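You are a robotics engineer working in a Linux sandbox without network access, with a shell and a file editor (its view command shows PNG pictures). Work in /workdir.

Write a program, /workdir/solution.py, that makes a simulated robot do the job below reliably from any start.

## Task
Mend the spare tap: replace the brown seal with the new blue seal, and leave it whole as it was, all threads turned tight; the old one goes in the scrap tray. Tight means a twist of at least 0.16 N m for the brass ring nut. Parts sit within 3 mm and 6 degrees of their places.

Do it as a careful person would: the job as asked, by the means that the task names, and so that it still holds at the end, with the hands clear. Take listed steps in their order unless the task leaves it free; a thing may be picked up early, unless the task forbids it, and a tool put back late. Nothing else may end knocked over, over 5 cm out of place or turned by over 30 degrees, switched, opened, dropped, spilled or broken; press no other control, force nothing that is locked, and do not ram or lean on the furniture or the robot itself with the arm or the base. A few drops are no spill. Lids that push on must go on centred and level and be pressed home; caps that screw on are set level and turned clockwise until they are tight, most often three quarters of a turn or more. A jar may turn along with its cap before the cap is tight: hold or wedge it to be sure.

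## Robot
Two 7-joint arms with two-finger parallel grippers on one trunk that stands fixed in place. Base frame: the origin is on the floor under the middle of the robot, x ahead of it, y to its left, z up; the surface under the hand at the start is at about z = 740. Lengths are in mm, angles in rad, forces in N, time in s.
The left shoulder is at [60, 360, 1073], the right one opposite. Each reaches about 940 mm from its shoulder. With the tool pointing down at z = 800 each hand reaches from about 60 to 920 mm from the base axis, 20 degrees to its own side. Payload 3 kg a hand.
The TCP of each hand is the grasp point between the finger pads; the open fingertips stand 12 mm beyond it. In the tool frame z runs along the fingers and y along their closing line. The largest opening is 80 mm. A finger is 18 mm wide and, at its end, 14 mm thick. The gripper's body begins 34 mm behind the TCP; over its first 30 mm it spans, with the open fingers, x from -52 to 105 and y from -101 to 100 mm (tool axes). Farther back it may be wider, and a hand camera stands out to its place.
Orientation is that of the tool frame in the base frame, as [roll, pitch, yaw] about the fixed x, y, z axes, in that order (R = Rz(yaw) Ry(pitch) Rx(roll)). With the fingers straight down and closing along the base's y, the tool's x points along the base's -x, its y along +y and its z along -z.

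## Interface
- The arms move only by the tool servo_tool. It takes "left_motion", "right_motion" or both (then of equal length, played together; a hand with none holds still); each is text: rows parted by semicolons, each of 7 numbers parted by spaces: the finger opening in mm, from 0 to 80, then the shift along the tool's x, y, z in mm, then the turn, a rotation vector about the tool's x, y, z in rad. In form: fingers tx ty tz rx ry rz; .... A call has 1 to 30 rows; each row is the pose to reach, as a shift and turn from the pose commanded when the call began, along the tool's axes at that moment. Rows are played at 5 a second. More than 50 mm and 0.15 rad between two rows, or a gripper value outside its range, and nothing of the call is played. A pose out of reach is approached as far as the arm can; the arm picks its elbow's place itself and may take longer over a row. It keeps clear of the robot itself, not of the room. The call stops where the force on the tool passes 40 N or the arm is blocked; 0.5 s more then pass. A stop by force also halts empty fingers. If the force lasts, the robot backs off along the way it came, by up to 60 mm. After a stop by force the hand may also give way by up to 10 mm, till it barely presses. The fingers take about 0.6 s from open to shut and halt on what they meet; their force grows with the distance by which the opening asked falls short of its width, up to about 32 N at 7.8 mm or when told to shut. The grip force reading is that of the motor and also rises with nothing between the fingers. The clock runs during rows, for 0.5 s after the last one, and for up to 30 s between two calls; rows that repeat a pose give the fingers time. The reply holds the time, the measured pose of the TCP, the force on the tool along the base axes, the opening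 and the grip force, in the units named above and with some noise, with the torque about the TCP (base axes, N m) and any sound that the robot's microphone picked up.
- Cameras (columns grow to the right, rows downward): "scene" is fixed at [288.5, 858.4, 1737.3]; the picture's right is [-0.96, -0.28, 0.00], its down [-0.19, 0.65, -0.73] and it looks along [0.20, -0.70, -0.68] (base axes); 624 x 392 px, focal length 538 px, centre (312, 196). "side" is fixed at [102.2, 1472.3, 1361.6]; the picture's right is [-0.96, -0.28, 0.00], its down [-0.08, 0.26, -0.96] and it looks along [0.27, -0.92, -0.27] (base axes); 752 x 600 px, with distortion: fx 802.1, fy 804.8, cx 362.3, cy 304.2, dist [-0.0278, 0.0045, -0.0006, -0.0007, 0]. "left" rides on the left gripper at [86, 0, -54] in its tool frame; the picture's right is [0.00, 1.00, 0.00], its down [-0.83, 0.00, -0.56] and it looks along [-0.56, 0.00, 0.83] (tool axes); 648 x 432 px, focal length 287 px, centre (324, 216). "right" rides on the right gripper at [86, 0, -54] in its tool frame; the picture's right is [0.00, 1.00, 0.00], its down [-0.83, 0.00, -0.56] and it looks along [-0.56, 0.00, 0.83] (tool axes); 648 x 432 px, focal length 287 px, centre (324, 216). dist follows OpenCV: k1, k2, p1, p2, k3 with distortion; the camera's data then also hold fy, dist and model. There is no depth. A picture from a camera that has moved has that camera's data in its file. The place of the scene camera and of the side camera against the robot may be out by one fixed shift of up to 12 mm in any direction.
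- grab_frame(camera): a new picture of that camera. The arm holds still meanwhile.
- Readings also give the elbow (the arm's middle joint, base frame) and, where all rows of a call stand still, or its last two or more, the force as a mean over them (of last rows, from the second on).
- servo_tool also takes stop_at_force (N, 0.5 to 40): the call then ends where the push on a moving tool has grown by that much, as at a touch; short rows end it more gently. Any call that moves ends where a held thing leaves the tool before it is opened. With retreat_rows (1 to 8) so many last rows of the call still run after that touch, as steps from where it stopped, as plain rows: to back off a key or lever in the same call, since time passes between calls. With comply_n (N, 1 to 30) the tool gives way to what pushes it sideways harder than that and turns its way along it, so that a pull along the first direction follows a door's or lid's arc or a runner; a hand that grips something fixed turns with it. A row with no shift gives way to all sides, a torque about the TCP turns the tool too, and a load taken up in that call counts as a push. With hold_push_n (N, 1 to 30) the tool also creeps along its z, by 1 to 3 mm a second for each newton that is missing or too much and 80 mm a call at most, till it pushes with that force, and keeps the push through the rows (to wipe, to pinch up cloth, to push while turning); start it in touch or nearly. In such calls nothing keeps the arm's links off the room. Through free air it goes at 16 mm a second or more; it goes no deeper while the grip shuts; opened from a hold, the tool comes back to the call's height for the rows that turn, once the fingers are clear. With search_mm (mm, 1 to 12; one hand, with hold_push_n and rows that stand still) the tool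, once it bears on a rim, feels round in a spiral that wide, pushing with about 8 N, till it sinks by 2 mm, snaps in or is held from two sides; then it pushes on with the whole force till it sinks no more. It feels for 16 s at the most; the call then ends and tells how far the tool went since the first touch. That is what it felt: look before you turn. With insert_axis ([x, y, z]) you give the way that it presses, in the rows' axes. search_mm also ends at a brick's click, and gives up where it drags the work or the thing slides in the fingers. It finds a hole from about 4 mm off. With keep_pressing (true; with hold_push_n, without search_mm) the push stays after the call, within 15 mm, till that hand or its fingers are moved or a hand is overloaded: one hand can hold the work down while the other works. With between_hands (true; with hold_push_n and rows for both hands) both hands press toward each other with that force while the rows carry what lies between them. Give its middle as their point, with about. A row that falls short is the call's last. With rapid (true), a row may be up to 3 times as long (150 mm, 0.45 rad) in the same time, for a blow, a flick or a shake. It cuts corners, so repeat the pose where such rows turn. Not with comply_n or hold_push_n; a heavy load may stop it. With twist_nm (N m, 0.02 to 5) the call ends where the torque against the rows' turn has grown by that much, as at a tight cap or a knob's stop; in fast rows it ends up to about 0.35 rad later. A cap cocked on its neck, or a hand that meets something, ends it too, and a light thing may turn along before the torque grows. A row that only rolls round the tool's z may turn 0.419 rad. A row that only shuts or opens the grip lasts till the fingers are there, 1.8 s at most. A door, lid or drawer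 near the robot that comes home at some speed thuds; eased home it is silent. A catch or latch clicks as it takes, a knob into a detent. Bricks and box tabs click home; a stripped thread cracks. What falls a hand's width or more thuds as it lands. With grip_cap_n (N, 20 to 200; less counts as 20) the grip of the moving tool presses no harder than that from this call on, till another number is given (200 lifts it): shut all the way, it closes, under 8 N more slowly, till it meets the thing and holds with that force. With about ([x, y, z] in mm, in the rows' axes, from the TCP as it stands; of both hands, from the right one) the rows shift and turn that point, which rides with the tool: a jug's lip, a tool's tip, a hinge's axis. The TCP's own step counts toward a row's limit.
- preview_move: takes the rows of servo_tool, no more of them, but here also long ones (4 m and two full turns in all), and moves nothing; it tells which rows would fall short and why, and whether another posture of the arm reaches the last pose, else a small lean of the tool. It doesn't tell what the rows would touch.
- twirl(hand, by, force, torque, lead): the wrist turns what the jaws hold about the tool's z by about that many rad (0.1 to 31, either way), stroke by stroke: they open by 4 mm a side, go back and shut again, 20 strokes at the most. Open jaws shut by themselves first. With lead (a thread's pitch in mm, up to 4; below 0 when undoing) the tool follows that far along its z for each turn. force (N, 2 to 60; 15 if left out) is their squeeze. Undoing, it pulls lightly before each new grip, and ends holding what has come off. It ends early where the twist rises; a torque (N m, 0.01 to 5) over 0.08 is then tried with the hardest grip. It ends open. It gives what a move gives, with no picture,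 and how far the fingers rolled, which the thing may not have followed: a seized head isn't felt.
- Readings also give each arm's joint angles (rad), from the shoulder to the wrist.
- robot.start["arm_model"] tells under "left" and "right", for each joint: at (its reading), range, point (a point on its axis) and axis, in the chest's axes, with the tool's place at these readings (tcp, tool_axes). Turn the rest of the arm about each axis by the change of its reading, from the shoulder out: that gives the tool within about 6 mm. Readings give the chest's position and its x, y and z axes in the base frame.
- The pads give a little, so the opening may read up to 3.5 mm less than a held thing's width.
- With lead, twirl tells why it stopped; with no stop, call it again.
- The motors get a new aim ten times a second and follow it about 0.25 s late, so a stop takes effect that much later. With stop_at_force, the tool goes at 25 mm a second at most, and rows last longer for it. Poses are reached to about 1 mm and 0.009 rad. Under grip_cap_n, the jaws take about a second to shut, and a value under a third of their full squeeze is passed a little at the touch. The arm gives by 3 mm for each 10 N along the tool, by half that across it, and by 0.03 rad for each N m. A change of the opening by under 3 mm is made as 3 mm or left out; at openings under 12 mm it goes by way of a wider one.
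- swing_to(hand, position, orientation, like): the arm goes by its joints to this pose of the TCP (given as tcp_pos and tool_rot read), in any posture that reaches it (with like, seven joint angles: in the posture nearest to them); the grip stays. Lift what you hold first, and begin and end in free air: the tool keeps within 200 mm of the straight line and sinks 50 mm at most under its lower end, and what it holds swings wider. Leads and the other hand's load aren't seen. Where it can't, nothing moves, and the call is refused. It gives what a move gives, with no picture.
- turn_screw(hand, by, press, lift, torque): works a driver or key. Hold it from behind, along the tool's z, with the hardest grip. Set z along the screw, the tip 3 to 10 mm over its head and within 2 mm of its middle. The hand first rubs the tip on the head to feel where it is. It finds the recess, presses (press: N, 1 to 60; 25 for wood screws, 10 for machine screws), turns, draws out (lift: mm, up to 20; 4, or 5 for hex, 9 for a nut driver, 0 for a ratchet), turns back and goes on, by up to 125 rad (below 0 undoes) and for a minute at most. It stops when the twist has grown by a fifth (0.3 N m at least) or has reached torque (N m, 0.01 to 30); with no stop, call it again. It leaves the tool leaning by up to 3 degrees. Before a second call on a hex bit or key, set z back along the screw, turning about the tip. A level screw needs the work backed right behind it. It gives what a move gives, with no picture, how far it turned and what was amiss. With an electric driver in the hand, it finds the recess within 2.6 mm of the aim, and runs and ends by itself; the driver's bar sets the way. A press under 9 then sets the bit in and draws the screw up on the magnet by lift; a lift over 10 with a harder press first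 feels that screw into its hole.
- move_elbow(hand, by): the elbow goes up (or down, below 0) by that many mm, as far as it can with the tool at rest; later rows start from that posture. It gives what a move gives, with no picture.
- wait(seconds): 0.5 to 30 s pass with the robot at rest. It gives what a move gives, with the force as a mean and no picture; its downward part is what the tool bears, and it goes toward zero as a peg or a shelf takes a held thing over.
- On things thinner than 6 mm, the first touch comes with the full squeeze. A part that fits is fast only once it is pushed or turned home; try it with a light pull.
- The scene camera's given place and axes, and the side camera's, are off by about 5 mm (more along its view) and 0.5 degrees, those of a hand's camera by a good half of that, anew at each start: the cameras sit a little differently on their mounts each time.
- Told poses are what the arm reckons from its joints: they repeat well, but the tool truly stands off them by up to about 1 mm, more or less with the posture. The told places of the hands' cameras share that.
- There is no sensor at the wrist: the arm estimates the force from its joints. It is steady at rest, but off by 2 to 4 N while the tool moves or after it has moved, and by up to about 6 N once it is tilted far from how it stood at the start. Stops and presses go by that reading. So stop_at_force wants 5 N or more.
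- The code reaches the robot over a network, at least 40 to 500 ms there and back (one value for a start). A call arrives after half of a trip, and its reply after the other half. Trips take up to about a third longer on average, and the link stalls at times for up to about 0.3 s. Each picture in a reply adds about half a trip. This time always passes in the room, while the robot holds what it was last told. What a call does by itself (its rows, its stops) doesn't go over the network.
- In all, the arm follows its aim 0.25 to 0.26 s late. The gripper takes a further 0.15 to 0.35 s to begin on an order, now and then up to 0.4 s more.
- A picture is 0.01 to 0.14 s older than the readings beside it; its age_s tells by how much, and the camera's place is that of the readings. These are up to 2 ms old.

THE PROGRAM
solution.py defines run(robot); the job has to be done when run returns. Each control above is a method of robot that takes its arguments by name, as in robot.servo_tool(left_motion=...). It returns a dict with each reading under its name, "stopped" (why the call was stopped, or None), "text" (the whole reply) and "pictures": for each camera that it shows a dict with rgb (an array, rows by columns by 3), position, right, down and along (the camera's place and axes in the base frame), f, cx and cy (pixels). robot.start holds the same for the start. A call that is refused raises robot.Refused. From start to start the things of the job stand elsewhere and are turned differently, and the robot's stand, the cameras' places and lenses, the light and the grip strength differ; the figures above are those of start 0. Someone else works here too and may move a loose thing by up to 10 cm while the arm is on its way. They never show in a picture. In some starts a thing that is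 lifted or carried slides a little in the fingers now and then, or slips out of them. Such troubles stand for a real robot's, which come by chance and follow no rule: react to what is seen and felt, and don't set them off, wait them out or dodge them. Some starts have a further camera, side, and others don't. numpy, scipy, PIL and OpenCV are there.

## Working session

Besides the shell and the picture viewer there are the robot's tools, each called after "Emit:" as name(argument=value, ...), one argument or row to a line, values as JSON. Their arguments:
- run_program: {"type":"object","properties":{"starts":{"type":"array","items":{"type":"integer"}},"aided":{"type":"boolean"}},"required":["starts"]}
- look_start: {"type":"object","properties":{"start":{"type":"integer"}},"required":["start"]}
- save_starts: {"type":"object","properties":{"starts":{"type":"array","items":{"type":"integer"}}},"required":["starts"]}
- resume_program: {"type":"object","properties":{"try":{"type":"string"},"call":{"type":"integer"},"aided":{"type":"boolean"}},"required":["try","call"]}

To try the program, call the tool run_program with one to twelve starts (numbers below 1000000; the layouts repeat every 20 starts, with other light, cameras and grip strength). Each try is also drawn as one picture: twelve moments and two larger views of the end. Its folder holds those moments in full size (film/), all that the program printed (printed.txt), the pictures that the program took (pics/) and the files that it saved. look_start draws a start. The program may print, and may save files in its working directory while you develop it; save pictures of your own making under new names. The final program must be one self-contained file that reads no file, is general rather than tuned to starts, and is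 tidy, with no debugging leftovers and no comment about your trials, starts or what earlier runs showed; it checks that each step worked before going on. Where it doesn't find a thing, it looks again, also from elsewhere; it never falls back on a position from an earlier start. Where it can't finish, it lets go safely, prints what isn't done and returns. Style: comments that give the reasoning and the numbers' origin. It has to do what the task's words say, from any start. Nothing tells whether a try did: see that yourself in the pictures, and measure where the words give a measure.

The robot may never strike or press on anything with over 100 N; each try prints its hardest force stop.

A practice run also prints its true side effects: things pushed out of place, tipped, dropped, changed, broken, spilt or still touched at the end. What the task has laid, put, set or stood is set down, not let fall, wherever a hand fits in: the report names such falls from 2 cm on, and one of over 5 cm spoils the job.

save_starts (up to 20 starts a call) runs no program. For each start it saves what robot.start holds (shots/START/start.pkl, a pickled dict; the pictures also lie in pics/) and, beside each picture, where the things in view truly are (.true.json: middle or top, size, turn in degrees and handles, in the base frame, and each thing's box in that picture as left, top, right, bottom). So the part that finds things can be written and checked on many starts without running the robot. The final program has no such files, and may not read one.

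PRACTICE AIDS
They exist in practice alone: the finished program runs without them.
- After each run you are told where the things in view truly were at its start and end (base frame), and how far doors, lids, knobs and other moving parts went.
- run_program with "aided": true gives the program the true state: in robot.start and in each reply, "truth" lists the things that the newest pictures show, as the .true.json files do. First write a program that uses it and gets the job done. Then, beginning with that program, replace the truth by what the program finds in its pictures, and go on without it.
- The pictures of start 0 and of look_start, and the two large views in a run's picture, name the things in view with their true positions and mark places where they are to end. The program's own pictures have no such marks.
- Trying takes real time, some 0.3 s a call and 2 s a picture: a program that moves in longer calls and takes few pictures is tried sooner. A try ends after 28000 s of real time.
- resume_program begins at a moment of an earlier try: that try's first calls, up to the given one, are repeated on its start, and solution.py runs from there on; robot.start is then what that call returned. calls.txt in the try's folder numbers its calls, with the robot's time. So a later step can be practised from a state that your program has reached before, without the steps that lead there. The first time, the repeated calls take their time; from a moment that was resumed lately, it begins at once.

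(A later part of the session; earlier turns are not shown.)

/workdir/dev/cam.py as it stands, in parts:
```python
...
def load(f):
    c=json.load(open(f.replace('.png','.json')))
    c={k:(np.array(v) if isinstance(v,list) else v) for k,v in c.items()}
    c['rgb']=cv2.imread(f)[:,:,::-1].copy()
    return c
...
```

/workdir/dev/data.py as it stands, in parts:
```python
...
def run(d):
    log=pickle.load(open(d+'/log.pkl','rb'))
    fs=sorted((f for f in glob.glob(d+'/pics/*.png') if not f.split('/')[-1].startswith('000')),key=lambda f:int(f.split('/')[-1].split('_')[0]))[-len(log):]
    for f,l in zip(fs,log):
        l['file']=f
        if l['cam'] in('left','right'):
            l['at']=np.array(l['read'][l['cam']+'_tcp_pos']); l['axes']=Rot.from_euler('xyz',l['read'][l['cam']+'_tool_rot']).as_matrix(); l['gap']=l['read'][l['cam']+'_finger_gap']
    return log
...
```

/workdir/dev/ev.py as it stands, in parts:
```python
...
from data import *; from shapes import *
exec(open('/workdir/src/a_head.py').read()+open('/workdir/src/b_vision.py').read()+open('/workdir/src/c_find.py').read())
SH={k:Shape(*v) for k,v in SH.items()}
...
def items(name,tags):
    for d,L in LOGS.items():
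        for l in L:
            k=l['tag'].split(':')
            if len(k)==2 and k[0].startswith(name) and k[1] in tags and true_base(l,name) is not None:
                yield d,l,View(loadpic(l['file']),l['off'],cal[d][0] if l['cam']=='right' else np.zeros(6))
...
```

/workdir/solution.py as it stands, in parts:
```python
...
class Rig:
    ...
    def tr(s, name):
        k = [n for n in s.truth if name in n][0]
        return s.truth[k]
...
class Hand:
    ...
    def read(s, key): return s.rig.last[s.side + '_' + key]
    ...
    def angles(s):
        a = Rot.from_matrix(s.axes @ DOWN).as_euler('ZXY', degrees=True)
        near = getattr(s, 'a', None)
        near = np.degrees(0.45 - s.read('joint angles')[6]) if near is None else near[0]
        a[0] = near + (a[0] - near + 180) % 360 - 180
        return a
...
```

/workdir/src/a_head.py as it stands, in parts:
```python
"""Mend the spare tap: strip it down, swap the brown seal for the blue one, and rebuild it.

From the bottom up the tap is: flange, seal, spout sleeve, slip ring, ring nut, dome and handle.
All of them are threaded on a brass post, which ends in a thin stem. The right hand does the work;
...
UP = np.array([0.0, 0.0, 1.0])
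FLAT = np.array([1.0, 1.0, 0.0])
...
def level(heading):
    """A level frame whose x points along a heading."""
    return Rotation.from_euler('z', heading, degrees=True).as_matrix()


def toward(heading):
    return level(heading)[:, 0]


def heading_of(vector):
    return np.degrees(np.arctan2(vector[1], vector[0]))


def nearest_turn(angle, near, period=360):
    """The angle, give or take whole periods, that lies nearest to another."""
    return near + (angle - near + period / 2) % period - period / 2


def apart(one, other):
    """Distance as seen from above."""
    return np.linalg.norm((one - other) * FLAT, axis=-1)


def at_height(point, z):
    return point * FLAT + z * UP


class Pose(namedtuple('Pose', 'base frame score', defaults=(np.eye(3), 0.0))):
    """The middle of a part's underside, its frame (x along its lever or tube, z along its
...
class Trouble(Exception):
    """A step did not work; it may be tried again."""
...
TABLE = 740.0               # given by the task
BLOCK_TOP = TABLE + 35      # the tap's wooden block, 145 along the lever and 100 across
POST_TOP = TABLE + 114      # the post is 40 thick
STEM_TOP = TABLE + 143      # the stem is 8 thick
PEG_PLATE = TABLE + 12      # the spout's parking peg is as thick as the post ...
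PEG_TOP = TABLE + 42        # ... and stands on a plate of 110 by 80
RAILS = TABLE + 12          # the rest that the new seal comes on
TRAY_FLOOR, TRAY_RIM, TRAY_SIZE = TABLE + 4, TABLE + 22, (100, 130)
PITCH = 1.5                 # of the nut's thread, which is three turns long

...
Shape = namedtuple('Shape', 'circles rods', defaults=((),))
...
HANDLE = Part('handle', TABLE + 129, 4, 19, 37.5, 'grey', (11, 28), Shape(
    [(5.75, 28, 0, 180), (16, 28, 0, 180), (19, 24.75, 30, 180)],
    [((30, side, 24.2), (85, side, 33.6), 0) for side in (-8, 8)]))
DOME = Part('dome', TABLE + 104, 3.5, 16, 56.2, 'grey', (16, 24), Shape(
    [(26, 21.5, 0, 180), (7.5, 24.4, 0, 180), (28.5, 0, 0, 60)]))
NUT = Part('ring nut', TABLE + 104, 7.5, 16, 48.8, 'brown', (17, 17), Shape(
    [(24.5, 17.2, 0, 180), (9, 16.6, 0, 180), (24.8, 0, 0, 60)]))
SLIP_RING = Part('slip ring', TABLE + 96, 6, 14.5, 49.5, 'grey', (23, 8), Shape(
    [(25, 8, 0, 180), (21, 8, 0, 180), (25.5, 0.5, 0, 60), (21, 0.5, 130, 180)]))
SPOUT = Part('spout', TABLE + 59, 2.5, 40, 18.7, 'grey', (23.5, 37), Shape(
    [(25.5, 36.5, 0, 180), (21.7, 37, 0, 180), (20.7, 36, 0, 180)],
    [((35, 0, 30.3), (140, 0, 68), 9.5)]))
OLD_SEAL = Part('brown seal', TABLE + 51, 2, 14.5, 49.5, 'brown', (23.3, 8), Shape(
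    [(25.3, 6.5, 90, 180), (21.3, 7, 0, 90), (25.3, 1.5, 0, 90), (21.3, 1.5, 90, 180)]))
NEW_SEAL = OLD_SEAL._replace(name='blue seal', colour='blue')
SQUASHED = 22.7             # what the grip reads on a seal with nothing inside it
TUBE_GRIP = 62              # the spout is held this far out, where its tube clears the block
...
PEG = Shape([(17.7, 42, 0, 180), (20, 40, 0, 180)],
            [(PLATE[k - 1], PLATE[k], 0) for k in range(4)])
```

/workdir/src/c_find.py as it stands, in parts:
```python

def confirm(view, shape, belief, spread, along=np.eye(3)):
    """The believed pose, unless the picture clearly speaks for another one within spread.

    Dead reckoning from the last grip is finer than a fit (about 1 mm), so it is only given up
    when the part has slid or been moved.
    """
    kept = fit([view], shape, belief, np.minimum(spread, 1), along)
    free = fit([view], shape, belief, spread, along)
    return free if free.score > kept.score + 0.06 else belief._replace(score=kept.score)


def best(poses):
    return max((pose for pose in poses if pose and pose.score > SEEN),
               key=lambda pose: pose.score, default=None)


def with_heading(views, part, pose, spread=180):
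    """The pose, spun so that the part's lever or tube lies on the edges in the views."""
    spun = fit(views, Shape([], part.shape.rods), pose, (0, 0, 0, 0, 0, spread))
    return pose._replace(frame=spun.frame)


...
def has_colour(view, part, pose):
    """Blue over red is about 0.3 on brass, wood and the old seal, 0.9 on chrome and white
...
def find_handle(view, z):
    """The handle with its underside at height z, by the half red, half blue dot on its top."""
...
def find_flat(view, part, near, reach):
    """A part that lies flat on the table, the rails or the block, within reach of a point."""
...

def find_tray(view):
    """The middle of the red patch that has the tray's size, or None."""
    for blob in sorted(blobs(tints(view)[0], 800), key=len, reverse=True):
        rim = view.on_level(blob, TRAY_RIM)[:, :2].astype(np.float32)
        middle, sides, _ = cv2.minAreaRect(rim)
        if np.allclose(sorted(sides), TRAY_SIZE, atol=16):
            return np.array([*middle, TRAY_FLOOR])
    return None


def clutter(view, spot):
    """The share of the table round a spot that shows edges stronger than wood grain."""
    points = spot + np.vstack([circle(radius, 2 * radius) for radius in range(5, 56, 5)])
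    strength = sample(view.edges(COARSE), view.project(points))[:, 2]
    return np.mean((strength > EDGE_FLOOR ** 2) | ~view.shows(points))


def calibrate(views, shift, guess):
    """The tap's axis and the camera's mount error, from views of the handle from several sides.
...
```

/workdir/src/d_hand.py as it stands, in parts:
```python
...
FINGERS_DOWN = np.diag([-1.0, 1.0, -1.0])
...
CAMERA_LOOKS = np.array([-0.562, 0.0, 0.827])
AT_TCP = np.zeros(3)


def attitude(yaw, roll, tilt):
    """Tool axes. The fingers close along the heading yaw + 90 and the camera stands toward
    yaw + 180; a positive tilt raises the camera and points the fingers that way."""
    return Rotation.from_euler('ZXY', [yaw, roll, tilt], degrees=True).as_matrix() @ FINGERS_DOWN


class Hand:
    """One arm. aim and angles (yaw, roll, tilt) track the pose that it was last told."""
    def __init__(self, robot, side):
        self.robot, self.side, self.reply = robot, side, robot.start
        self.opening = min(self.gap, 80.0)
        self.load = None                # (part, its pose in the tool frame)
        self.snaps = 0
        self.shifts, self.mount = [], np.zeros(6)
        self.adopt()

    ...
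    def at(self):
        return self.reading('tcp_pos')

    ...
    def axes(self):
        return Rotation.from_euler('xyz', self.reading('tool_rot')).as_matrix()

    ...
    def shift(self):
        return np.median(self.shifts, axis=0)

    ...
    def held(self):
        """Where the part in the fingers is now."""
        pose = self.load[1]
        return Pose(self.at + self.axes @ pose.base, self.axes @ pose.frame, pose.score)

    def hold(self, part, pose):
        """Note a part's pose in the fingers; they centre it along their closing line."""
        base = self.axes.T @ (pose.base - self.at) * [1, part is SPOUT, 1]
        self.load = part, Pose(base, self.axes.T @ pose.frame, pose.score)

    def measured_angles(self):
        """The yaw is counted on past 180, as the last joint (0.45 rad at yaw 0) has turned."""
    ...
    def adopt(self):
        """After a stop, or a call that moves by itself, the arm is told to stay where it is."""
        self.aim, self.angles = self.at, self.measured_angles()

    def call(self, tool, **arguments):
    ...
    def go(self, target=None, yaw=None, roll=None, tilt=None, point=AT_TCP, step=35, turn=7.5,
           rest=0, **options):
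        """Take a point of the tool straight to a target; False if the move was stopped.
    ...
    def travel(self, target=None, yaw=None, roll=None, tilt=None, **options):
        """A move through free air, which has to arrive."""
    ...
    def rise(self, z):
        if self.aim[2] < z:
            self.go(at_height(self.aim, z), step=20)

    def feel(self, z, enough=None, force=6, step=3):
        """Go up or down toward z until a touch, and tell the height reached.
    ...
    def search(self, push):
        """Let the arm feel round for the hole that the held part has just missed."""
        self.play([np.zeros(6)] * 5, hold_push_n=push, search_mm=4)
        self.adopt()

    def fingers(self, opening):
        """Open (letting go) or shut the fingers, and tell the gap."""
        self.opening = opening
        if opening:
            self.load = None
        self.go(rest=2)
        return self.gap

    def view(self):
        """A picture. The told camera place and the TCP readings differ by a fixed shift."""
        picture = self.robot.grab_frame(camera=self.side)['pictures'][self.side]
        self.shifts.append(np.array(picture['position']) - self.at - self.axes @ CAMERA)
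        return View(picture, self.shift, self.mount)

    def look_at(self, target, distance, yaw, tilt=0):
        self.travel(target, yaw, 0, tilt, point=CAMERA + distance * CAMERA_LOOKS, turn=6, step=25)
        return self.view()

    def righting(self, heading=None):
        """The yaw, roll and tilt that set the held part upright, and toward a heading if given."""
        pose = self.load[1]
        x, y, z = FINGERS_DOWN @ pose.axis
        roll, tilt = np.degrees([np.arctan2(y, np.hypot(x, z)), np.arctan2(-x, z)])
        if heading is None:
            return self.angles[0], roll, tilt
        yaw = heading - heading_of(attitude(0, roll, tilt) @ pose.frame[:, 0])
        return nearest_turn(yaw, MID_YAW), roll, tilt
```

```bash
cd /workdir && python - <<'EOF'
s=open('/workdir/src/d_hand.py').read()
s=s.replace('''        base = self.axes.T @ (pose.base - self.at) * [1, part is SPOUT, 1]
''','''        base = self.axes.T @ (pose.base - self.at)
        if part is not SPOUT:
            base[1] = 0
''')
s=s.replace('''AT_TCP = np.zeros(3)
''','''AT_TCP = np.zeros(3)
MID_YAW = 72                                    # the right wrist turns from about -110 to 255
REACH = 780                                     # from above the shoulder, with the fingers down
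''')
s=s.replace('''        self.opening = min(self.gap, 80.0)
''','''        self.shoulder = np.array([60.0, 360.0 if side == 'left' else -360.0, 0.0])
        self.opening = min(self.gap, 80.0)
''')
s=s.replace('''    def righting(''','''    def look_down(self, place, yaw):
        """A wide view from 250 over the table, as near to a place as is easy to reach."""
        way = (place - self.shoulder) * FLAT
        way *= min(1, (REACH - 80) / np.linalg.norm(way))
        self.rise(CLEAR)
        self.travel(at_height(self.shoulder + way, TABLE + 250), yaw, 0, 22)
        return self.view()

    def check_load(self):
        """See whether the held part has slid: a few mm, or a few degrees about the pads."""
        part = self.load[0]
        if self.gap > part.width - 5:           # a squashed seal is no circle
            spread = (4, 1.5, 6, 2, 8, 8 if part.shape.rods else 0)
            # The spout turns in the pads at a light touch, but it fills the picture.
            trust = 0 if part is SPOUT else 1.5
            self.hold(part, confirm(self.view(), part.shape, self.held, spread,
                                    level(self.angles[0]), trust))

    def carry(self, target, heading=None, bias=0, **options):
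        """Take the held part's underside to a target, upright but for a bias in tilt."""
        yaw, roll, tilt = self.righting(heading)
        self.travel(target, yaw, roll, tilt + bias, point=self.load[1].base, **options)

    def lower(self, z, enough=None, force=6):
        """Feel the held part's underside down toward z, and tell the height that it reached."""
        depth = self.at[2] - self.held.base[2]
        return self.feel(z + depth, (z if enough is None else enough) + depth, force) - depth

    def righting(''')
open('/workdir/src/d_hand.py','w').write(s)
s=open('/workdir/src/c_find.py').read()
old=s[s.index("def confirm("):s.index("def best(")]
new='''def confirm(view, shape, belief, spread, along=np.eye(3), trust=1.5):
    """The believed pose, unless the picture clearly speaks for another one within spread.

    Dead reckoning from the last grip is finer than a fit (about 1 mm and 2 degrees), so it is
    kept while the fit stays within trust (mm, and twice as many degrees) of it.
    """
    near = fit([view], shape, belief, np.minimum(spread, 1), along)
    wide = fit([view], shape, belief, spread, along)
    seen = wide if wide.score > near.score + 0.06 else near
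    turn = np.degrees(Rotation.from_matrix(seen.frame @ belief.frame.T).magnitude())
    if seen.score < SEEN or max(np.linalg.norm(seen.base - belief.base), turn / 2) < trust:
        return belief._replace(score=seen.score)
    return seen


'''
s=s.replace(old,new)
s=s.replace('''def find_tray(''','''def find_on_post(views, part, foot, top):
    """A part on an upright post, anywhere from its foot to its top, upright or hanging askew."""
    def accept(pose):
        return pose.base[2] > foot[2] - 3 and all(has_colour(view, part, pose) for view in views)

    shape, span = Shape(part.shape.circles), (top - foot[2]) / 2
    poses = [fit(views, shape, Pose(foot + span * UP), (1, 1, span, 4, 4, 0), accept=accept)]
    if part.face[1] == 8:
        # A thin ring that misses the post hangs from its rim, 9 off the axis and 42 degrees over.
        for heading in range(0, 360, 30):
            frame = level(heading) @ Rotation.from_euler('y', 42, degrees=True).as_matrix()
            base = at_height(foot, POST_TOP - 2) + 9 * toward(heading) - 4 * frame[:, 2]
            poses.append(fit(views, shape, Pose(base, frame), (2, 2, 2, 6, 6, 0), accept=accept))
    pose = best(poses)
    return with_heading(views, part, pose) if pose and part.shape.rods else pose


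def find_tray(''')
open('/workdir/src/c_find.py','w').write(s)
s=open('/workdir/src/a_head.py').read()
s=s.replace("TABLE + 96, 6, 14.5,","TABLE + 96, 6, 14,").replace("TABLE + 51, 2, 14.5,","TABLE + 51, 2, 14,")
s=s.replace("PITCH = 1.5 ","CLEAR = TABLE + 205          # at this height of the TCP any held part passes over the stem\nPITCH = 1.5 ")
open('/workdir/src/a_head.py','w').write(s)
EOF
cat > src/e_job.py <<'EOF'


# --------------------------------------------------------------------------
# The job.
# --------------------------------------------------------------------------

ATTEMPTS = 5
LEFT_REST = np.array([480.0, 380.0, 1080.0])
LOOKOUTS = [(620, -130), (620, 60), (600, -330), (450, -100)]    # at 1100, they cover the bench
# Parts are laid out in rows before the tap and to its right, far end first: the handle comes off
# first, and its lever needs the room. 75 between them lets the open fingers in.
PARKING = [(x, y) for x in (-150, -240) for y in (-320, -245, -170, -95)]
PARKING_YAW = 90
PEG_HEADING = 200           # on the peg the spout points away from the tap and the leaflet
SEAL_TILT = 60              # leaning so, the hand passes the stem and reaches the foot of the post


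class Job:
    def __init__(self, robot):
        self.left, self.right = Hand(robot, 'left'), Hand(robot, 'right')
        self.tap = self.peg = None          # the post's axis at z = 0; the pose of the peg's plate
        self.home = {}                      # by name: each part's pose on the finished tap
        self.where = {}                     # by name: where each part is, or was last
        self.lost = {NEW_SEAL.name}         # the parts that have to be looked for
        self.spots = []                     # free places on the table

    # ---- Looking round ----

    def survey(self):
        """Find the tap, calibrate the right camera on its handle, and find room for the parts."""
        self.left.travel(LEFT_REST, 0, 0, 20)
        hand = self.right
        hand.opening = 70
        for place in LOOKOUTS:
            hand.rise(CLEAR)
            hand.travel(np.array([*place, 1100.0]), 0, 0, 20)
            views = [hand.view()]
            handle = find_handle(views[0], HANDLE.seat)
            if handle:
                break
        else:
            raise Trouble('the tap is not to be seen')
        dot = handle.base + HANDLE.face[1] * UP
        views += [hand.look_at(dot, distance, yaw) for yaw, distance in ((0, 200), (0, 150), (180, 150))]
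        self.tap, hand.mount = calibrate(views, hand.shift, dot)
        lever = with_heading(views, HANDLE, Pose(at_height(self.tap, HANDLE.seat))).heading
        # Two more views, the last as near as a held part, settle the error along the line of sight.
        for height in (70, 8):
            hand.travel(at_height(self.tap, dot[2] + height), nearest_turn(lever + 180, MID_YAW))
            views.append(hand.view())
        self.tap, hand.mount = calibrate(views, hand.shift, dot)
        for part in (HANDLE, DOME, NUT, SLIP_RING, SPOUT, OLD_SEAL):
            pose = Pose(at_height(self.tap, part.seat))
            self.home[part.name] = with_heading(views[:4], part, pose) if part.shape.rods else pose
        self.where = {**self.home, NEW_SEAL.name: Pose(at_height(self.tap - [150, -50, 0], RAILS))}
        self.home[NEW_SEAL.name] = self.home[OLD_SEAL.name]

        spots = [at_height(self.tap + [x, y, 0], TABLE) for x, y in PARKING]
        views.append(hand.look_down(np.mean(spots, axis=0), 0))
        self.spots = sorted(spots, key=lambda spot: clutter(views[-1], spot) > 0.03)
        self.find_peg([views[0], views[1], views[-1]])

    def find_peg(self, views):
        """The peg stands beside the block, in line with it. It is wood on wood, so it is found by
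        its plate, and then measured from close by and from three sides."""
        hand, bench = self.right, self.home[HANDLE.name].frame
        guess = Pose(at_height(self.tap + bench @ [180, 80, 0], TABLE), bench)
        for reach in (50, 150):
            rough = fit(views, PEG, guess, (reach, reach, 0, 0, 0, 8))
            hand.opening = 78
            views = [hand.look_at(at_height(rough.base, PEG_TOP), 190, yaw) for yaw in (0, 90, 180)]
            self.peg = fit(views, PEG, rough, (6, 6, 0, 0, 0, 4))
            if self.peg.score > 0.2:
                return
        raise Trouble('the peg for the spout is not to be seen')

    def on_tap(self, pose):
        return apart(pose.base, self.tap) < 20

    def look_for(self, part):
        """Find a part anew: on the post or the peg if it was last near them, else on the bench."""
        hand, near = self.right, self.where[part.name].base
        self.clear_away(self.left)
        hand.opening = 78
        posts = [(at_height(self.tap, part.seat), STEM_TOP)] if apart(near, self.tap) < 80 else []
        if part is SPOUT:
            posts = sorted([(at_height(self.tap, part.seat), STEM_TOP),
                            (at_height(self.peg.base, PEG_PLATE), PEG_TOP)],
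                           key=lambda post: apart(post[0], near))
        for foot, top in posts:
            hand.rise(CLEAR)
            views = [hand.look_at(at_height(foot, top - 20), 170 + STEM_TOP - top, yaw, 10)
                     for yaw in (0, 120)]
            pose = find_on_post(views, part, foot, top)
            if pose:
                return pose
        offsets = [(0, 0), (-130, 0), (0, -150), (0, 150), (-130, -150), (-130, 150), (90, 0)]
        for count, (x, y) in enumerate(offsets if part is not SPOUT else []):
            place = near + [x, y, 0]
            view = hand.look_down(place, 90 * (count % 3))
            pose = find_flat(view, part, place, 250 if part in (HANDLE, NEW_SEAL) else 120)
            if pose and not self.is_other_part(part, pose):
                return pose
        raise Trouble(f'the {part.name} is not to be seen')

    def is_other_part(self, part, pose):
        return any(apart(pose.base, other.base) < 20 for name, other in self.where.items()
                   if name != part.name and name not in self.lost) or self.on_tap(pose)

    def obstacles(self, part):
        """What a hand has to miss on its way down, as upright discs: x, y, top and radius."""
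        bench = self.home[HANDLE.name].frame
        edge = [(x, y) for x in np.linspace(-73, 73, 13) for y in np.linspace(-50, 50, 9)]
        discs = [(*at_height(self.tap + bench @ [x, y, 0], BLOCK_TOP), 2) for x, y in edge]
        discs += [(*at_height(self.tap, STEM_TOP), 29), (*at_height(self.peg.base, PEG_TOP), 20)]
        for other in (HANDLE, DOME, NUT, SLIP_RING, SPOUT):
            pose = self.where[other.name]
            if other is not part and other.name not in self.lost:
                discs.append((*pose.base + other.face[1] * UP, 29))
                for start, end, _ in other.shape.rods:
                    discs += [(*pose.base + pose.frame @ point + 10 * UP, 12)
                              for point in np.linspace(start, np.multiply(end, [1.3, 1, 1]), 8)]
        return np.array(discs)

    def best_yaw(self, part, grip, preferred):
        """The yaw nearest to the preferred one that keeps the hand 12 clear of everything."""
        half = part.width / 2 + 10
        # Fingertips, knuckles, palm, the box behind it and the camera: tool x from and to,
        # half width in tool y, and height of the underside over the TCP.
        body = [(-9, 9, half + 14, -12), (-12, 12, half + 26, 8), (-31, 31, 100, 34),
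                (-52, -20, 18, 44), (20, 106, 15, 51)]
        discs = self.obstacles(part)

        def room(yaw):
            x, y, _ = ((discs[:, :3] - grip) @ attitude(yaw, 0, 0)).T
            return min(np.min(np.hypot(x - np.clip(x, back, front), np.maximum(abs(y) - side, 0))
                              - discs[:, 3], where=discs[:, 2] > grip[2] + low - 4, initial=12)
                       for back, front, side, low in body)

        return max(range(-90, 241, 15), key=lambda yaw: room(yaw) - 0.001 * abs(yaw - preferred))

    # ---- Taking and laying down ----

    def clear_away(self, hand):
        """Make room for the other hand."""
        hand.rise(CLEAR)
        if hand is self.left and apart(hand.at, LEFT_REST) > 10:
            hand.travel(LEFT_REST, 0, 0, 20)
        elif hand is self.right:
            hand.travel(at_height(self.tap + [-130, -280, 0], CLEAR + 35), 30, 0, 0)

    def fetch(self, part, hand=None):
        """Get a part into the hand and up to the travelling height, from wherever it is."""
        if part.name in self.lost:
            self.where[part.name] = self.look_for(part)
        pose = self.where[part.name]
        hand = hand or self.right
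        if part is SPOUT:
            self.lift_spout(pose)
        elif self.on_tap(pose):
            self.draw_off(part, pose)
        elif hand is self.right and apart(pose.base, hand.shoulder) > REACH:
            self.pick_up(self.left, part, pose)
            self.set_down(self.left)
            self.clear_away(self.left)
            self.pick_up(hand, part, self.where[part.name])
        else:
            self.pick_up(hand, part, pose)

    def grasp(self, hand, part, pose, z):
        """Go down to z with open fingers, shut them, and check by their gap what they hold."""
        self.lost.add(part.name)
        if hand.feel(z, force=8) > z + 3:
            raise Trouble(f'the fingers met something on their way to the {part.name}')
        soft = part in (OLD_SEAL, NEW_SEAL) and not self.on_tap(pose)
        gap = hand.fingers(0)
        if abs(gap - (SQUASHED if soft else part.width)) > 3:
            hand.fingers(part.width + 20)
            raise Trouble(f'the fingers closed to {gap:.0f}, which is not the {part.name}')
        hand.hold(part, pose)

    def pick_up(self, hand, part, pose):
        """Take a part that lies flat. It may have been moved, so look again just before."""
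        self.clear_away(self.left if hand is self.right else self.right)
        self.lost.add(part.name)
        hand.opening = part.width + 20
        grip = pose.base + part.hold * UP
        yaw = (nearest_turn(pose.heading + 180, MID_YAW) if part is HANDLE
               else self.best_yaw(part, grip, PARKING_YAW))
        hand.rise(CLEAR)
        hand.travel(at_height(grip, CLEAR), yaw, 0, 0)
        hand.travel(grip + 50 * UP)
        seen = find_flat(hand.view(), part, pose.base, 14)
        if not seen:
            raise Trouble(f'the {part.name} is no longer where it was')
        if np.linalg.norm(seen.base - pose.base) > 1.5 or part is HANDLE:
            pose = seen
        grip = pose.base + part.hold * UP
        hand.travel(grip + 24 * UP)
        self.grasp(hand, part, pose, grip[2])
        hand.rise(CLEAR)

    def tap_yaw(self):
        """With this yaw the fingers close square to the spout, and so stay clear of its tube."""
        return nearest_turn(self.home[SPOUT.name].heading, MID_YAW)

    def draw_off(self, part, pose):
        """Take a part off the post with the right hand, straight from above."""
        hand = self.right
        hand.opening = part.width + 20
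        yaw = (pose.heading + 180 if part is HANDLE
               else heading_of(pose.axis) + 180 if pose.lean > 15 else self.tap_yaw())
        grip = pose.base + part.hold * UP + 4 * (pose.axis - UP)
        # Lower than this, the palm would come down on the stem.
        grip[2] = max(grip[2], STEM_TOP - 33)
        hand.rise(CLEAR)
        hand.travel(at_height(grip, CLEAR), nearest_turn(yaw, MID_YAW), 0, 0)
        hand.travel(grip + 20 * UP)
        self.grasp(hand, part, pose, grip[2])
        if part is NUT:
            self.unscrew()
        elif part in (HANDLE, DOME) and pose.base[2] < part.seat + 1 and not pose.score:
            # The fingers have centred on a part that is fast: that places the axis best of all.
            self.tap = self.tap + hand.axes[:, 1] * ((hand.at - self.tap) * FLAT @ hand.axes[:, 1]) * FLAT
        if hand.held.base[2] < STEM_TOP:
            hand.go(hand.aim + (STEM_TOP + 4 - hand.held.base[2]) * UP, step=5)
        hand.rise(CLEAR)

    def unscrew(self):
        """Turn the nut back in strokes, rising with its thread, until a light pull lifts it."""
        hand, (first, last) = self.right, (-60, 220)
        start = hand.angles[0]
        for _ in range(8):
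            hand.go(hand.aim + PITCH * (last - start) / 360 * UP, yaw=last)
            z = hand.aim[2]
            if hand.feel(z + 9, force=8) > z + 6:
                return
            hand.go(at_height(hand.aim, z))
            nut, start = hand.held, first
            hand.fingers(NUT.width + 20)
            hand.travel(at_height(self.tap, z), first, 0, 0)
            self.grasp(hand, NUT, Pose(at_height(self.tap, nut.base[2])), z)
        raise Trouble('the ring nut does not come free')

    def set_down(self, hand):
        """Set the held part on the first free spot."""
        part = hand.load[0]
        taken = [pose.base for name, pose in self.where.items() if name != part.name]
        spots = [spot for spot in self.spots if apart(np.array(taken), spot).min() > 60]
        for spot in spots if hand is self.right else sorted(spots, key=lambda spot: -spot[1]):
            hand.rise(CLEAR)
            hand.travel(at_height(spot, CLEAR), PARKING_YAW)
            hand.check_load()
            hand.carry(spot + 20 * UP)
            if hand.lower(TABLE - 8, TABLE + 3) < TABLE + 8:
                self.release(hand, Pose(at_height(hand.held.base, TABLE), level(hand.held.heading)))
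                return
        raise Trouble(f'there is no free place for the {part.name}')

    def release(self, hand, pose, opening=None):
        part = hand.load[0]
        self.where[part.name] = pose
        self.lost.discard(part.name)
        hand.fingers(opening or part.width + 20)
        hand.rise(CLEAR)

    def take_off(self, part):
        self.fetch(part)
        self.set_down(self.right)

    # ---- Putting parts back ----

    def thread_on(self, foot, top, enough, heading=None):
        """Lower the held part over a post that ends at top, until its underside is below enough.

        The holes have under 1 mm of play, about as much as the arm's own error, so a part often
        lands on the rim first; the arm's spiral search then finds the way in.
        """
        hand = self.right
        for _ in range(3):
            hand.check_load()
            hand.carry(at_height(foot, top + 6), heading)
            if apart(hand.held.base, foot) > 0.6:
                hand.adopt()
                hand.carry(at_height(foot, top + 6), heading)
            for _ in range(3):
                if hand.lower(foot[2] - 6, enough) > enough:
                    hand.check_load()
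                if hand.held.base[2] <= enough:
                    return
                before = hand.at[2]
                hand.search(8)
                if hand.held.base[2] <= enough:
                    return
                if hand.at[2] > before - 1.5:
                    break
            hand.go(hand.aim + (top + 6 - hand.held.base[2]) * UP, step=6)
        raise Trouble(f'the {hand.load[0].name} does not go on')

    def put_on(self, part):
        hand, home = self.right, self.home[part.name]
        self.fetch(part)
        snaps = hand.snaps
        heading = home.heading if part is HANDLE else None
        hand.travel(at_height(self.tap, CLEAR), nearest_turn(home.heading + 180, MID_YAW)
                    if part is HANDLE else self.tap_yaw())
        self.thread_on(at_height(self.tap, part.seat), STEM_TOP, part.seat + part.slack, heading)
        seated = home._replace(base=at_height(self.tap, part.seat))
        if part is NUT:
            self.tighten()
        elif part is not SLIP_RING:
            self.press_home(snaps)
        self.where[part.name] = seated
        hand.fingers(part.width + 20)
        hand.rise(CLEAR)
        self.inspect(part)

    def press_home(self, snaps):
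        """The dome and the handle are clips; by the task, 24 N is the most that one needs."""
        hand = self.right
        for force in (26, 32):
            hand.go(hand.aim - 20 * UP, step=1.5, stop_at_force=force)
            if hand.snaps > snaps:
                return
        raise Trouble(f'the {hand.load[0].name} did not snap home')

    def tighten(self):
        """Screw the nut down, to about twice the 0.16 N m that the task asks for."""
        hand = self.right
        hand.load = None
        for _ in range(4):
            stopped = hand.call('twirl', hand=hand.side, by=25, force=20, torque=0.3, lead=PITCH)
            hand.adopt()
            hand.opening = hand.gap
            if stopped and 'twist' in stopped:
                return
        raise Trouble('the ring nut does not get tight')

    def inspect(self, part):
        """Check by sight that a part sits in its place, within the task's 3 mm and 6 degrees."""
        hand, home = self.right, self.where[part.name]
        view = hand.view()
        seen = confirm(view, part.shape, home, (1, 1, 8, 6, 6, 8 if part.shape.rods else 0))
        turn = np.degrees(Rotation.from_matrix(seen.frame @ home.frame.T).magnitude())
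        print(f'   {part.name}: {seen.base - home.base} {turn:.1f} {seen.score:.2f}')
        self.lost.discard(part.name)

    # ---- The spout ----

    def lift_spout(self, pose):
        """Take the spout by its tube, level it so that its sleeve runs free, and draw it off."""
        hand = self.right
        hand.opening = SPOUT.width + 26
        grip = pose.base + pose.frame @ [TUBE_GRIP, 0, SPOUT.hold]
        hand.rise(CLEAR)
        hand.travel(at_height(grip, CLEAR), nearest_turn(pose.heading, MID_YAW), 0, 0)
        hand.travel(grip + 40 * UP)
        self.lost.add(SPOUT.name)
        pose = confirm(hand.view(), SPOUT.shape, pose, (1.5, 1.5, 8, 1, 5, 6), level(pose.heading), 0)
        if pose.score < SEEN:
            raise Trouble('the spout is no longer where it was')
        grip = pose.base + pose.frame @ [TUBE_GRIP, 0, SPOUT.hold]
        hand.travel(grip + 25 * UP, nearest_turn(pose.heading, hand.angles[0]))
        self.grasp(hand, SPOUT, pose, grip[2])
        hand.check_load()
        hand.go(hand.held.base + 4 * UP, tilt=hand.righting()[2], point=hand.load[1].base)
        top = POST_TOP if self.on_tap(pose) else PEG_TOP
        hand.go(hand.aim + (top + 6 - hand.held.base[2]) * UP, step=5)
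        hand.rise(CLEAR)

    def hang_spout(self, foot, top, heading, enough):
        """Lower the held spout over a post, and let go of it."""
        hand = self.right
        hand.rise(CLEAR)
        hand.carry(at_height(foot, STEM_TOP + 22), heading)
        self.thread_on(foot, top, top - 12, heading)
        # The push on the tube can cock the sleeve so that it locks; turning the tube up frees it.
        for _ in range(4):
            hand.check_load()
            if hand.held.base[2] < enough:
                break
            hand.go(tilt=hand.righting()[2] - 1.5, point=hand.load[1].base + [0, 0, -18])
            hand.lower(foot[2] - 6, enough)
        pose = Pose(at_height(foot, hand.held.base[2]), level(hand.held.heading))
        self.release(hand, pose, SPOUT.width + 26)

    def take_off_spout(self):
        self.fetch(SPOUT)
        self.park_spout()

    def park_spout(self):
        self.hang_spout(at_height(self.peg.base, PEG_PLATE), PEG_TOP, PEG_HEADING, PEG_PLATE + 5)

    def put_on_spout(self):
        self.fetch(SPOUT)
        self.hang_spout(at_height(self.tap, SPOUT.seat), POST_TOP, self.home[SPOUT.name].heading,
                        SPOUT.seat + SPOUT.slack)
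        self.where[SPOUT.name] = self.home[SPOUT.name]
        self.inspect(SPOUT)

    # ---- The seals ----

    def take_off_old_seal(self):
        """Lift the old seal off the post with the left hand.

        Down on the flange the pads reach it only with a corner. That will not hold once it leaves
        the stem, squashes and sags by 10. So it is first hung on the post's rim and taken anew.
        """
        hand, yaw = self.left, 105
        ahead = toward(yaw + 180)
        self.clear_away(self.right)
        hand.opening = 62
        hand.rise(CLEAR)
        hand.travel(at_height(self.tap - 120 * ahead, CLEAR + 55), yaw, 0, 45)
        hand.travel(at_height(self.tap - 5 * ahead, CLEAR - 15), tilt=SEAL_TILT)
        axis = self.tap
        if self.where[OLD_SEAL.name].base[2] < POST_TOP - 20:
            z = OLD_SEAL.seat + 15.5        # the fingers' corners just clear the flange
            hand.travel(at_height(axis - 5 * ahead, z + 25))
            self.grasp(hand, OLD_SEAL, self.home[OLD_SEAL.name], z)
            # The fingers have centred on the seal: that is where this arm has the axis.
            hand.adopt()
            axis = axis + hand.axes[:, 1] * ((hand.at - axis) * FLAT @ hand.axes[:, 1])
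            hand.go(at_height(hand.aim, POST_TOP + 23), step=6)
            hand.travel(at_height(axis - 13 * ahead, POST_TOP + 23), step=4)
            hand.feel(POST_TOP + 6, POST_TOP + 21, force=5, step=2)
            hand.fingers(60)
        hung = Pose(at_height(axis - 9 * ahead, POST_TOP - 2))
        self.where[OLD_SEAL.name] = hung
        hand.travel(at_height(hung.base, POST_TOP + 10), step=6)
        self.grasp(hand, OLD_SEAL, hung, POST_TOP - 5)
        hand.go(at_height(axis - 6 * ahead, POST_TOP + 10), step=4)
        hand.go(at_height(hand.aim, STEM_TOP + 22), step=4)
        hand.rise(CLEAR)

    def scrap_old_seal(self):
        hand = self.left
        self.take_off_old_seal()
        tray = self.tap + [50, 200, 0]
        for _ in range(2):
            tray = self.look_for_tray(tray)
            # The seal hung 40 degrees over, so at this tilt it lies level.
            hand.travel(tray + 110 * UP, 105, 0, SEAL_TILT - 40)
            seen = find_tray(hand.view())
            if seen is not None and apart(seen, tray) < 15:
                break
        hand.travel(tray + 40 * UP)
        hand.feel(TRAY_FLOOR, TRAY_FLOOR + 19)
        self.release(hand, Pose(tray), 56)
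        hand.view()

    def look_for_tray(self, near):
        hand = self.left
        for x, y in [(-40, 0), (-100, 100), (-100, -150), (-250, 0)]:
            tray = find_tray(hand.look_down(near + [x, y, 0], 105))
            if tray is not None:
                return tray
        raise Trouble('the scrap tray is not to be seen')

    def put_on_new_seal(self):
        """Thread the new seal on from above, then lean the hand over to take it down the post."""
        hand = self.right
        self.fetch(NEW_SEAL)
        hand.travel(at_height(self.tap, CLEAR), -90)
        hand.carry(at_height(self.tap, STEM_TOP + 4))
        # It springs round once the stem is inside it.
        hand.lower(POST_TOP + 12)
        hand.go(rest=4)
        if hand.gap < NEW_SEAL.width - 4:
            raise Trouble('the blue seal missed the stem')
        self.thread_on(at_height(self.tap, POST_TOP - 8), POST_TOP + 4, POST_TOP - 8)
        hand.lower(POST_TOP - 14)
        # The post keeps the seal level while the pads turn on it; going a little too far and
        # back takes out the drag.
        middle = hand.load[1].base + 4 * hand.load[1].axis
        for tilt in (SEAL_TILT + 8, SEAL_TILT):
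            hand.go(tilt=tilt, point=middle, turn=3)
        hand.feel(NEW_SEAL.seat + 7, NEW_SEAL.seat + 17)
        self.release(hand, self.home[NEW_SEAL.name], 60)
        hand.travel(at_height(self.tap, CLEAR), tilt=0)
        hand.view()

    # ---- The whole ----

    def let_go(self, hand):
        """After trouble: put down what the hand holds, open it and draw it back."""
        if hand.load and hand.load[0] is SPOUT:
            self.park_spout()
        elif hand.load:
            self.set_down(hand)
        if hand.opening < 20:
            hand.fingers(60)
        hand.rise(CLEAR)

    def steps(self):
        stack = (HANDLE, DOME, NUT, SLIP_RING)
        return [('find the tap', self.survey),
                *[(f'take off the {part.name}', partial(self.take_off, part)) for part in stack],
                ('take off the spout', self.take_off_spout),
                ('put the brown seal in the scrap tray', self.scrap_old_seal),
                ('put on the blue seal', self.put_on_new_seal),
                ('put on the spout', self.put_on_spout),
                *[(f'put on the {part.name}', partial(self.put_on, part)) for part in stack[::-1]]]

    def attempt(self, name, step):
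        for _ in range(ATTEMPTS):
            try:
                step()
                return True
            except Trouble as trouble:
                print(f'Trying to {name}: {trouble}.')
            for hand in (self.left, self.right):
                try:
                    self.let_go(hand)
                except Trouble as trouble:
                    print(f'Letting go: {trouble}.')
        return False


def run(robot):
    job = Job(robot)
    steps = job.steps()
    while steps and job.attempt(*steps[0]):
        steps.pop(0)
    for hand in (job.left, job.right):
        hand.rise(CLEAR + 60)
    if steps:
        print('Not done: ' + '; '.join(name for name, _ in steps) + '.')
    else:
        print('The tap is mended.')
EOF
cat > dev/spy.py <<'EOF'


# ======================= development wrapper (not part of the program) =======================
import sys as _sys, pickle as _pickle, inspect as _inspect, traceback as _tb, re as _re
np.set_printoptions(precision=1, suppress=True, linewidth=200)
_run, _Job = run, Job
_S = dict(n=0, truth={}, log=[], job=None, t=0, states={})
_NAMES = {'handle': 'chrome handle', 'dome': 'dome cover', 'ring nut': 'ring nut', 'slip ring': 'slip ring', 'spout': 'swivel spout', 'brown seal': 'brown seal', 'blue seal': 'blue seal'}
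def _true(name):
    t = [v for k, v in _S['truth'].items() if _NAMES[name] in k]
    if not t: return None
    t = t[0]; c = np.array(t['centre'], float)
    b = c - {'handle': 37.2, 'spout': 78.2}.get(name, 0) * toward(t['yaw']) - UP * {'handle': 18.3, 'spout': 41, 'dome': 12, 'ring nut': 8.5}.get(name, 4)
    return b, t['tilt'], t['yaw']
def _stack():
    f = _sys._getframe(2); out = []
    while f:
        n = f.f_code.co_name
        if n not in ('call', 'play', 'go', 'run', 'attempt', '<listcomp>', '<genexpr>', '<module>', 'f', '_resume') and f.f_code.co_filename == _stack.__code__.co_filename: out.append(n)
        f = f.f_back
    return '/'.join(out[::-1])
class _Spy:
    def __init__(s, robot, trace): s.r, s.trace, s.start, s.Refused = robot, trace, robot.start, robot.Refused
    def __getattr__(s, tool):
        def f(**kw):
            r = getattr(s.r, tool)(**kw); _S['n'] += 1; where = _stack(); job = _S['job']
            t = r.get('truth') or []
            if isinstance(t, dict): t = t.get('things', t)
            now = {x['name']: x for x in t}
            if tool == 'grab_frame':
                _S['truth'].update(now); h = getattr(job, kw['camera'], None)
                _S['log'].append(dict(n=_S['n'], tag=where, cam=kw['camera'], truth=now, at=h and h.at, axes=h and h.axes, gap=h and h.gap, mount=h and h.mount, shift=h.shift if h and h.shifts else None, tap=job.tap, load=h and h.load and (h.load[0].name, tuple(h.held))))
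                print(_S['n'], where, 'PIC', kw['camera'], file=s.trace)
            elif 'left_tcp_pos' in r:
                side = kw.get('hand') or ('left' if 'left_motion' in kw else 'right'); _S['t'] = r['time']
                ex = [x for x in r['text'].split('\n') if x and not x.startswith(('left', 'right', 'chest', 'time', 'stopped', 'stops so'))]
                opts = {k: v for k, v in kw.items() if not k.endswith('motion') and k != 'hand'}
                a = Rotation.from_matrix(Rotation.from_euler('xyz', r[side + '_tool_rot']).as_matrix() @ FINGERS_DOWN).as_euler('ZXY', degrees=True)
                print(_S['n'], where, side[0], 't%.0f' % r['time'], np.array(r[side + '_tcp_pos']) - (job.tap if job.tap is not None else 0), a, 'F', np.array(r[side + '_force']), 'Tz', r[side + '_torque'][2], 'gap', r[side + '_finger_gap'], opts or '', _re.sub(r'stopped in row (\d+) \(\w+ hand\): ', r'r\1 ', r['stopped'] or '')[:70], ex or '', file=s.trace)
            s.trace.flush()
            return r
        return f
class Job(_Job):
    def __init__(s, robot):
        _S['job'] = s; _Job.__init__(s, robot)
    def attempt(s, name, step):
        _S['states'][_S['n']] = (name, _dump(s))
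        print('##', _S['n'], name, file=_S['trace'])
        return _Job.attempt(s, name, step)
def _dump(s):
    hands = {h.side: dict(aim=h.aim.tolist(), angles=h.angles.tolist(), opening=float(h.opening), shift=h.shift.tolist() if h.shifts else None, mount=h.mount.tolist()) for h in (s.left, s.right)}
    P = lambda p: p and (p.base.tolist(), p.frame.tolist(), float(p.score))
    return dict(hands=hands, tap=None if s.tap is None else s.tap.tolist(), peg=P(s.peg), home={k: P(v) for k, v in s.home.items()}, where={k: P(v) for k, v in s.where.items()}, lost=sorted(s.lost), spots=[x.tolist() for x in s.spots])
def _load(s, d):
    P = lambda p: p and Pose(np.array(p[0]), np.array(p[1]), p[2])
    s.tap = np.array(d['tap']); s.peg = P(d['peg']); s.home = {k: P(v) for k, v in d['home'].items()}; s.where = {k: P(v) for k, v in d['where'].items()}; s.lost = set(d['lost']); s.spots = [np.array(x) for x in d['spots']]
    for h in (s.left, s.right):
        e = d['hands'][h.side]; h.aim, h.angles, h.opening, h.mount = np.array(e['aim']), np.array(e['angles']), e['opening'], np.array(e['mount']); h.shifts = [np.array(e['shift'])] * 5 if e['shift'] else []
_check = Hand.check_load
def _cl(h):
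    before = h.held; n = _S['n']; _check(h); t = _true(h.load[0].name); A = level(h.angles[0]); p = h.held
    print('     load', h.load[0].name, 'moved', A.T @ (p.base - before.base), 'axis', np.degrees(A.T @ p.axis)[:2], 'head %.1f score %.2f base z %.1f' % (p.heading, p.score, p.base[2]), ('ERR %s true tilt %s yaw %s' % (A.T @ (p.base - t[0]), t[1], t[2])) if t and n != _S['n'] else '', file=_S['trace'])
_cl.__name__ = 'check_load'; Hand.check_load = _cl
class _Tee:
    def __init__(s, *f): s.f = f
    def write(s, x):
        for f in s.f: f.write(x)
    def flush(s): pass
RESUME = None
def run(robot):
    out = _sys.stdout; _S['trace'] = tr = open('trace.txt', 'w'); _sys.stdout = _Tee(out, tr)
    try:
        spy = _Spy(robot, tr)
        if RESUME is None: _run(spy)
        else: _resume(spy)
    except Exception: _tb.print_exc(file=_sys.stdout)
    finally:
        print('t=%.0f calls=%d' % (_S['t'], _S['n'])); _sys.stdout = out; tr.close(); _pickle.dump(_S['log'], open('log.pkl', 'wb')); _pickle.dump(_S['states'], open('states.pkl', 'wb'))
def _resume(spy):
    n, name, state, last = RESUME; _S['n'] = n
    job = Job(spy); _load(job, state)
    if 'experiment' in globals(): return experiment(job, spy)
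    steps = job.steps(); names = [s[0] for s in steps]
    for s in steps[names.index(name):names.index(last) + 1 if last else None]:
        if not job.attempt(*s): print('FAILED', s[0]); break
EOF
cat > dev/mk.py <<'EOF'
# mk.py            -> final program;  mk.py spy -> with logging;  mk.py RUN STEPWORDS [LASTWORDS|experiment.py] -> resume build
import sys,glob,pickle
src=''.join(open(f).read() for f in sorted(glob.glob('/workdir/src/*.py')))
a=sys.argv[1:]
if a: src+=open('/workdir/dev/spy.py').read()
if len(a)>1:
    st=pickle.load(open(glob.glob('/workdir/runs/'+a[0]+'*/states.pkl')[0],'rb'))
    n,(name,state)=[(n,s) for n,s in st.items() if a[1] in s[0]][0]
    last=None
    if len(a)>2 and a[2].endswith('.py'): src+=open(a[2]).read()
    elif len(a)>2: last=a[2]
    src+='RESUME = %r\n'%((n,name,state,last),); print('call',n,name)
compile(src,'solution.py','exec'); open('/workdir/solution.py','w').write(src)
EOF
python dev/mk.py spy; head -5 runs/041_start10/calls.txt | cut -c1-200; python -m pyflakes solution.py 2>&1 | head
```

```text
1 1.6 s servo_tool
2 1.9 s grab_frame
3 4.2 s servo_tool
4 4.5 s grab_frame
5 6.4 s servo_tool
python3.13: No module named pyflakes
```

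Emit:
run_program(
  starts=[4,11],
  aided=true,
)

```text
start 4: the program ran to its end; ended at 336 s after 181 calls; force stops 0; side effects: mt worn was dropped, not set down; picture: runs/042_start4/film.png
truly, at the start (base frame, mm): foot gasket middle [685.0, -100.0, 777.0], turned -90.0 degrees; foot flange middle [685.0, -100.0, 785.0], turned -90.0 degrees; blue seal middle [585.0, 22.0, 756.0], turned -78.0 degrees; swivel spout middle [621.0, -55.0, 839.0], turned 145.0 degrees; slip ring middle [685.0, -99.0, 840.0], turned -90.0 degrees; dome cover middle [685.0, -100.0, 856.0], turned -90.0 degrees; chrome handle middle [685.0, -137.0, 887.0], turned -90.0 degrees; brown seal middle [685.0, -100.0, 795.0], turned -90.0 degrees; scrap top [755.0, 110.0, 744.0], turned -90.0 degrees; swan neck spout middle [675.0, 380.0, 810.0], turned -90.0 degrees; ring rest middle [571.0, 91.0, 746.0], turned -78.0 degrees; scrap tray middle [755.0, 110.0, 751.0], turned -90.0 degrees; blue knob middle [575.0, 390.0, 753.0], turned -90.0 degrees; clear housing middle [665.0, 480.0, 804.0], turned -90.0 degrees; clear housing middle [565.0, 480.0, 804.0], turned -90.0 degrees; clear housing middle [765.0, 480.0, 804.0], turned -90.0 degrees
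truly, at the end (base frame, mm): foot gasket middle [685.0, -100.0, 777.0], turned -90.0 degrees; foot flange middle [685.0, -100.0, 785.0], turned -90.0 degrees; blue seal middle [585.0, 22.0, 756.0], turned -78.0 degrees; swivel spout middle [690.0, -306.0, 791.0], turned -161.0 degrees; slip ring middle [536.0, -194.0, 744.0], turned -136.0 degrees; valve cartridge middle [685.0, -99.0, 853.0], turned -90.0 degrees; brass ring nut middle [536.0, -269.0, 748.0], turned -102.0 degrees; dome cover middle [535.0, -344.0, 752.0], turned -145.0 degrees; chrome handle middle [535.0, -456.0, 758.0], turned -90.0 degrees; brown seal middle [749.0, 80.0, 748.0], turned -52.0 degrees; scrap top [755.0, 110.0, 744.0], turned -90.0 degrees; scrap tray middle [755.0, 110.0, 751.0], turned -90.0 degrees; ring rest middle [571.0, 91.0, 746.0], turned -78.0 degrees; leaflet middle [925.0, -122.0, 873.0], turned -90.0 degrees; swan neck spout middle [675.0, 380.0, 810.0], turned -90.0 degrees; blue knob middle [575.0, 390.0, 753.0], turned -90.0 degrees
Trying to put the brown seal in the scrap tray: the left hand cannot reach its goal.
Letting go: the left hand cannot reach its goal.
Trying to put the brown seal in the scrap tray: the left hand cannot reach its goal.
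Letting go: the left hand cannot reach its goal.
Trying to put the brown seal in the scrap tray: the left hand cannot reach its goal.
Letting go: the left hand cannot reach its goal.
Trying to put the brown seal in the scrap tray: the left hand cannot reach its goal.
Letting go: the left hand cannot reach its goal.
Trying to put the brown seal in the scrap tray: the left hand cannot reach its goal.
Letting go: the left hand cannot reach its goal.
Not done: put the brown seal in the scrap tray; put on the blue seal; put on the spout; put on the slip ring; put on the ring nut; put on the dome; put on the handle.
t=336 calls=181

start 11: the program ran to its end; ended at 322 s after 152 calls; force stops 0; side effects: none; picture: runs/042_start11/film.png
truly, at the start (base frame, mm): foot gasket middle [735.0, -200.0, 777.0], turned -90.0 degrees; foot flange middle [735.0, -200.0, 785.0], turned -90.0 degrees; blue seal middle [547.0, -148.0, 756.0], turned -93.0 degrees; swivel spout middle [671.0, -155.0, 839.0], turned 145.0 degrees; slip ring middle [735.0, -199.0, 840.0], turned -90.0 degrees; dome cover middle [735.0, -200.0, 856.0], turned -90.0 degrees; chrome handle middle [735.0, -237.0, 887.0], turned -90.0 degrees; brown seal middle [735.0, -200.0, 795.0], turned -90.0 degrees; scrap top [805.0, 10.0, 744.0], turned -90.0 degrees; swan neck spout middle [725.0, 280.0, 810.0], turned -90.0 degrees; blue knob middle [625.0, 290.0, 753.0], turned -90.0 degrees; clear housing middle [615.0, 380.0, 804.0], turned -90.0 degrees; clear housing middle [715.0, 380.0, 804.0], turned -90.0 degrees; ring rest middle [551.0, -78.0, 746.0], turned -93.0 degrees; scrap tray middle [805.0, 10.0, 751.0], turned -90.0 degrees; clear housing middle [815.0, 380.0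, 804.0], turned -90.0 degrees
truly, at the end (base frame, mm): foot gasket middle [735.0, -200.0, 777.0], turned -90.0 degrees; foot flange middle [735.0, -200.0, 785.0], turned -90.0 degrees; blue seal middle [547.0, -148.0, 756.0], turned -93.0 degrees; swivel spout middle [669.0, -156.0, 838.0], turned 146.0 degrees; slip ring middle [585.0, -294.0, 744.0], turned -137.0 degrees; valve cartridge middle [735.0, -200.0, 853.0], turned -90.0 degrees; brass ring nut middle [586.0, -371.0, 748.0], turned -105.0 degrees; dome cover middle [586.0, -445.0, 752.0], turned -145.0 degrees; chrome handle middle [586.0, -557.0, 758.0], turned -91.0 degrees; brown seal middle [735.0, -200.0, 795.0], turned -90.0 degrees; scrap top [805.0, 10.0, 744.0], turned -90.0 degrees; clear housing middle [615.0, 380.0, 804.0], turned -90.0 degrees; leaflet middle [974.0, -191.0, 873.0], turned -91.0 degrees; clear housing middle [715.0, 380.0, 804.0], turned -90.0 degrees; blue knob middle [625.0, 290.0, 753.0], turned -90.0 degrees; swan neck spout middle [725.0, 280.0, 810.0], turned -90.0 degrees
Trying to take off the spout: the spout is no longer where it was.
Trying to take off the spout: the spout is not to be seen.
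Trying to take off the spout: the spout is not to be seen.
Trying to take off the spout: the spout is not to be seen.
Trying to take off the spout: the spout is not to be seen.
Not done: take off the spout; put the brown seal in the scrap tray; put on the blue seal; put on the spout; put on the slip ring; put on the ring nut; put on the dome; put on the handle.
t=322 calls=152
```

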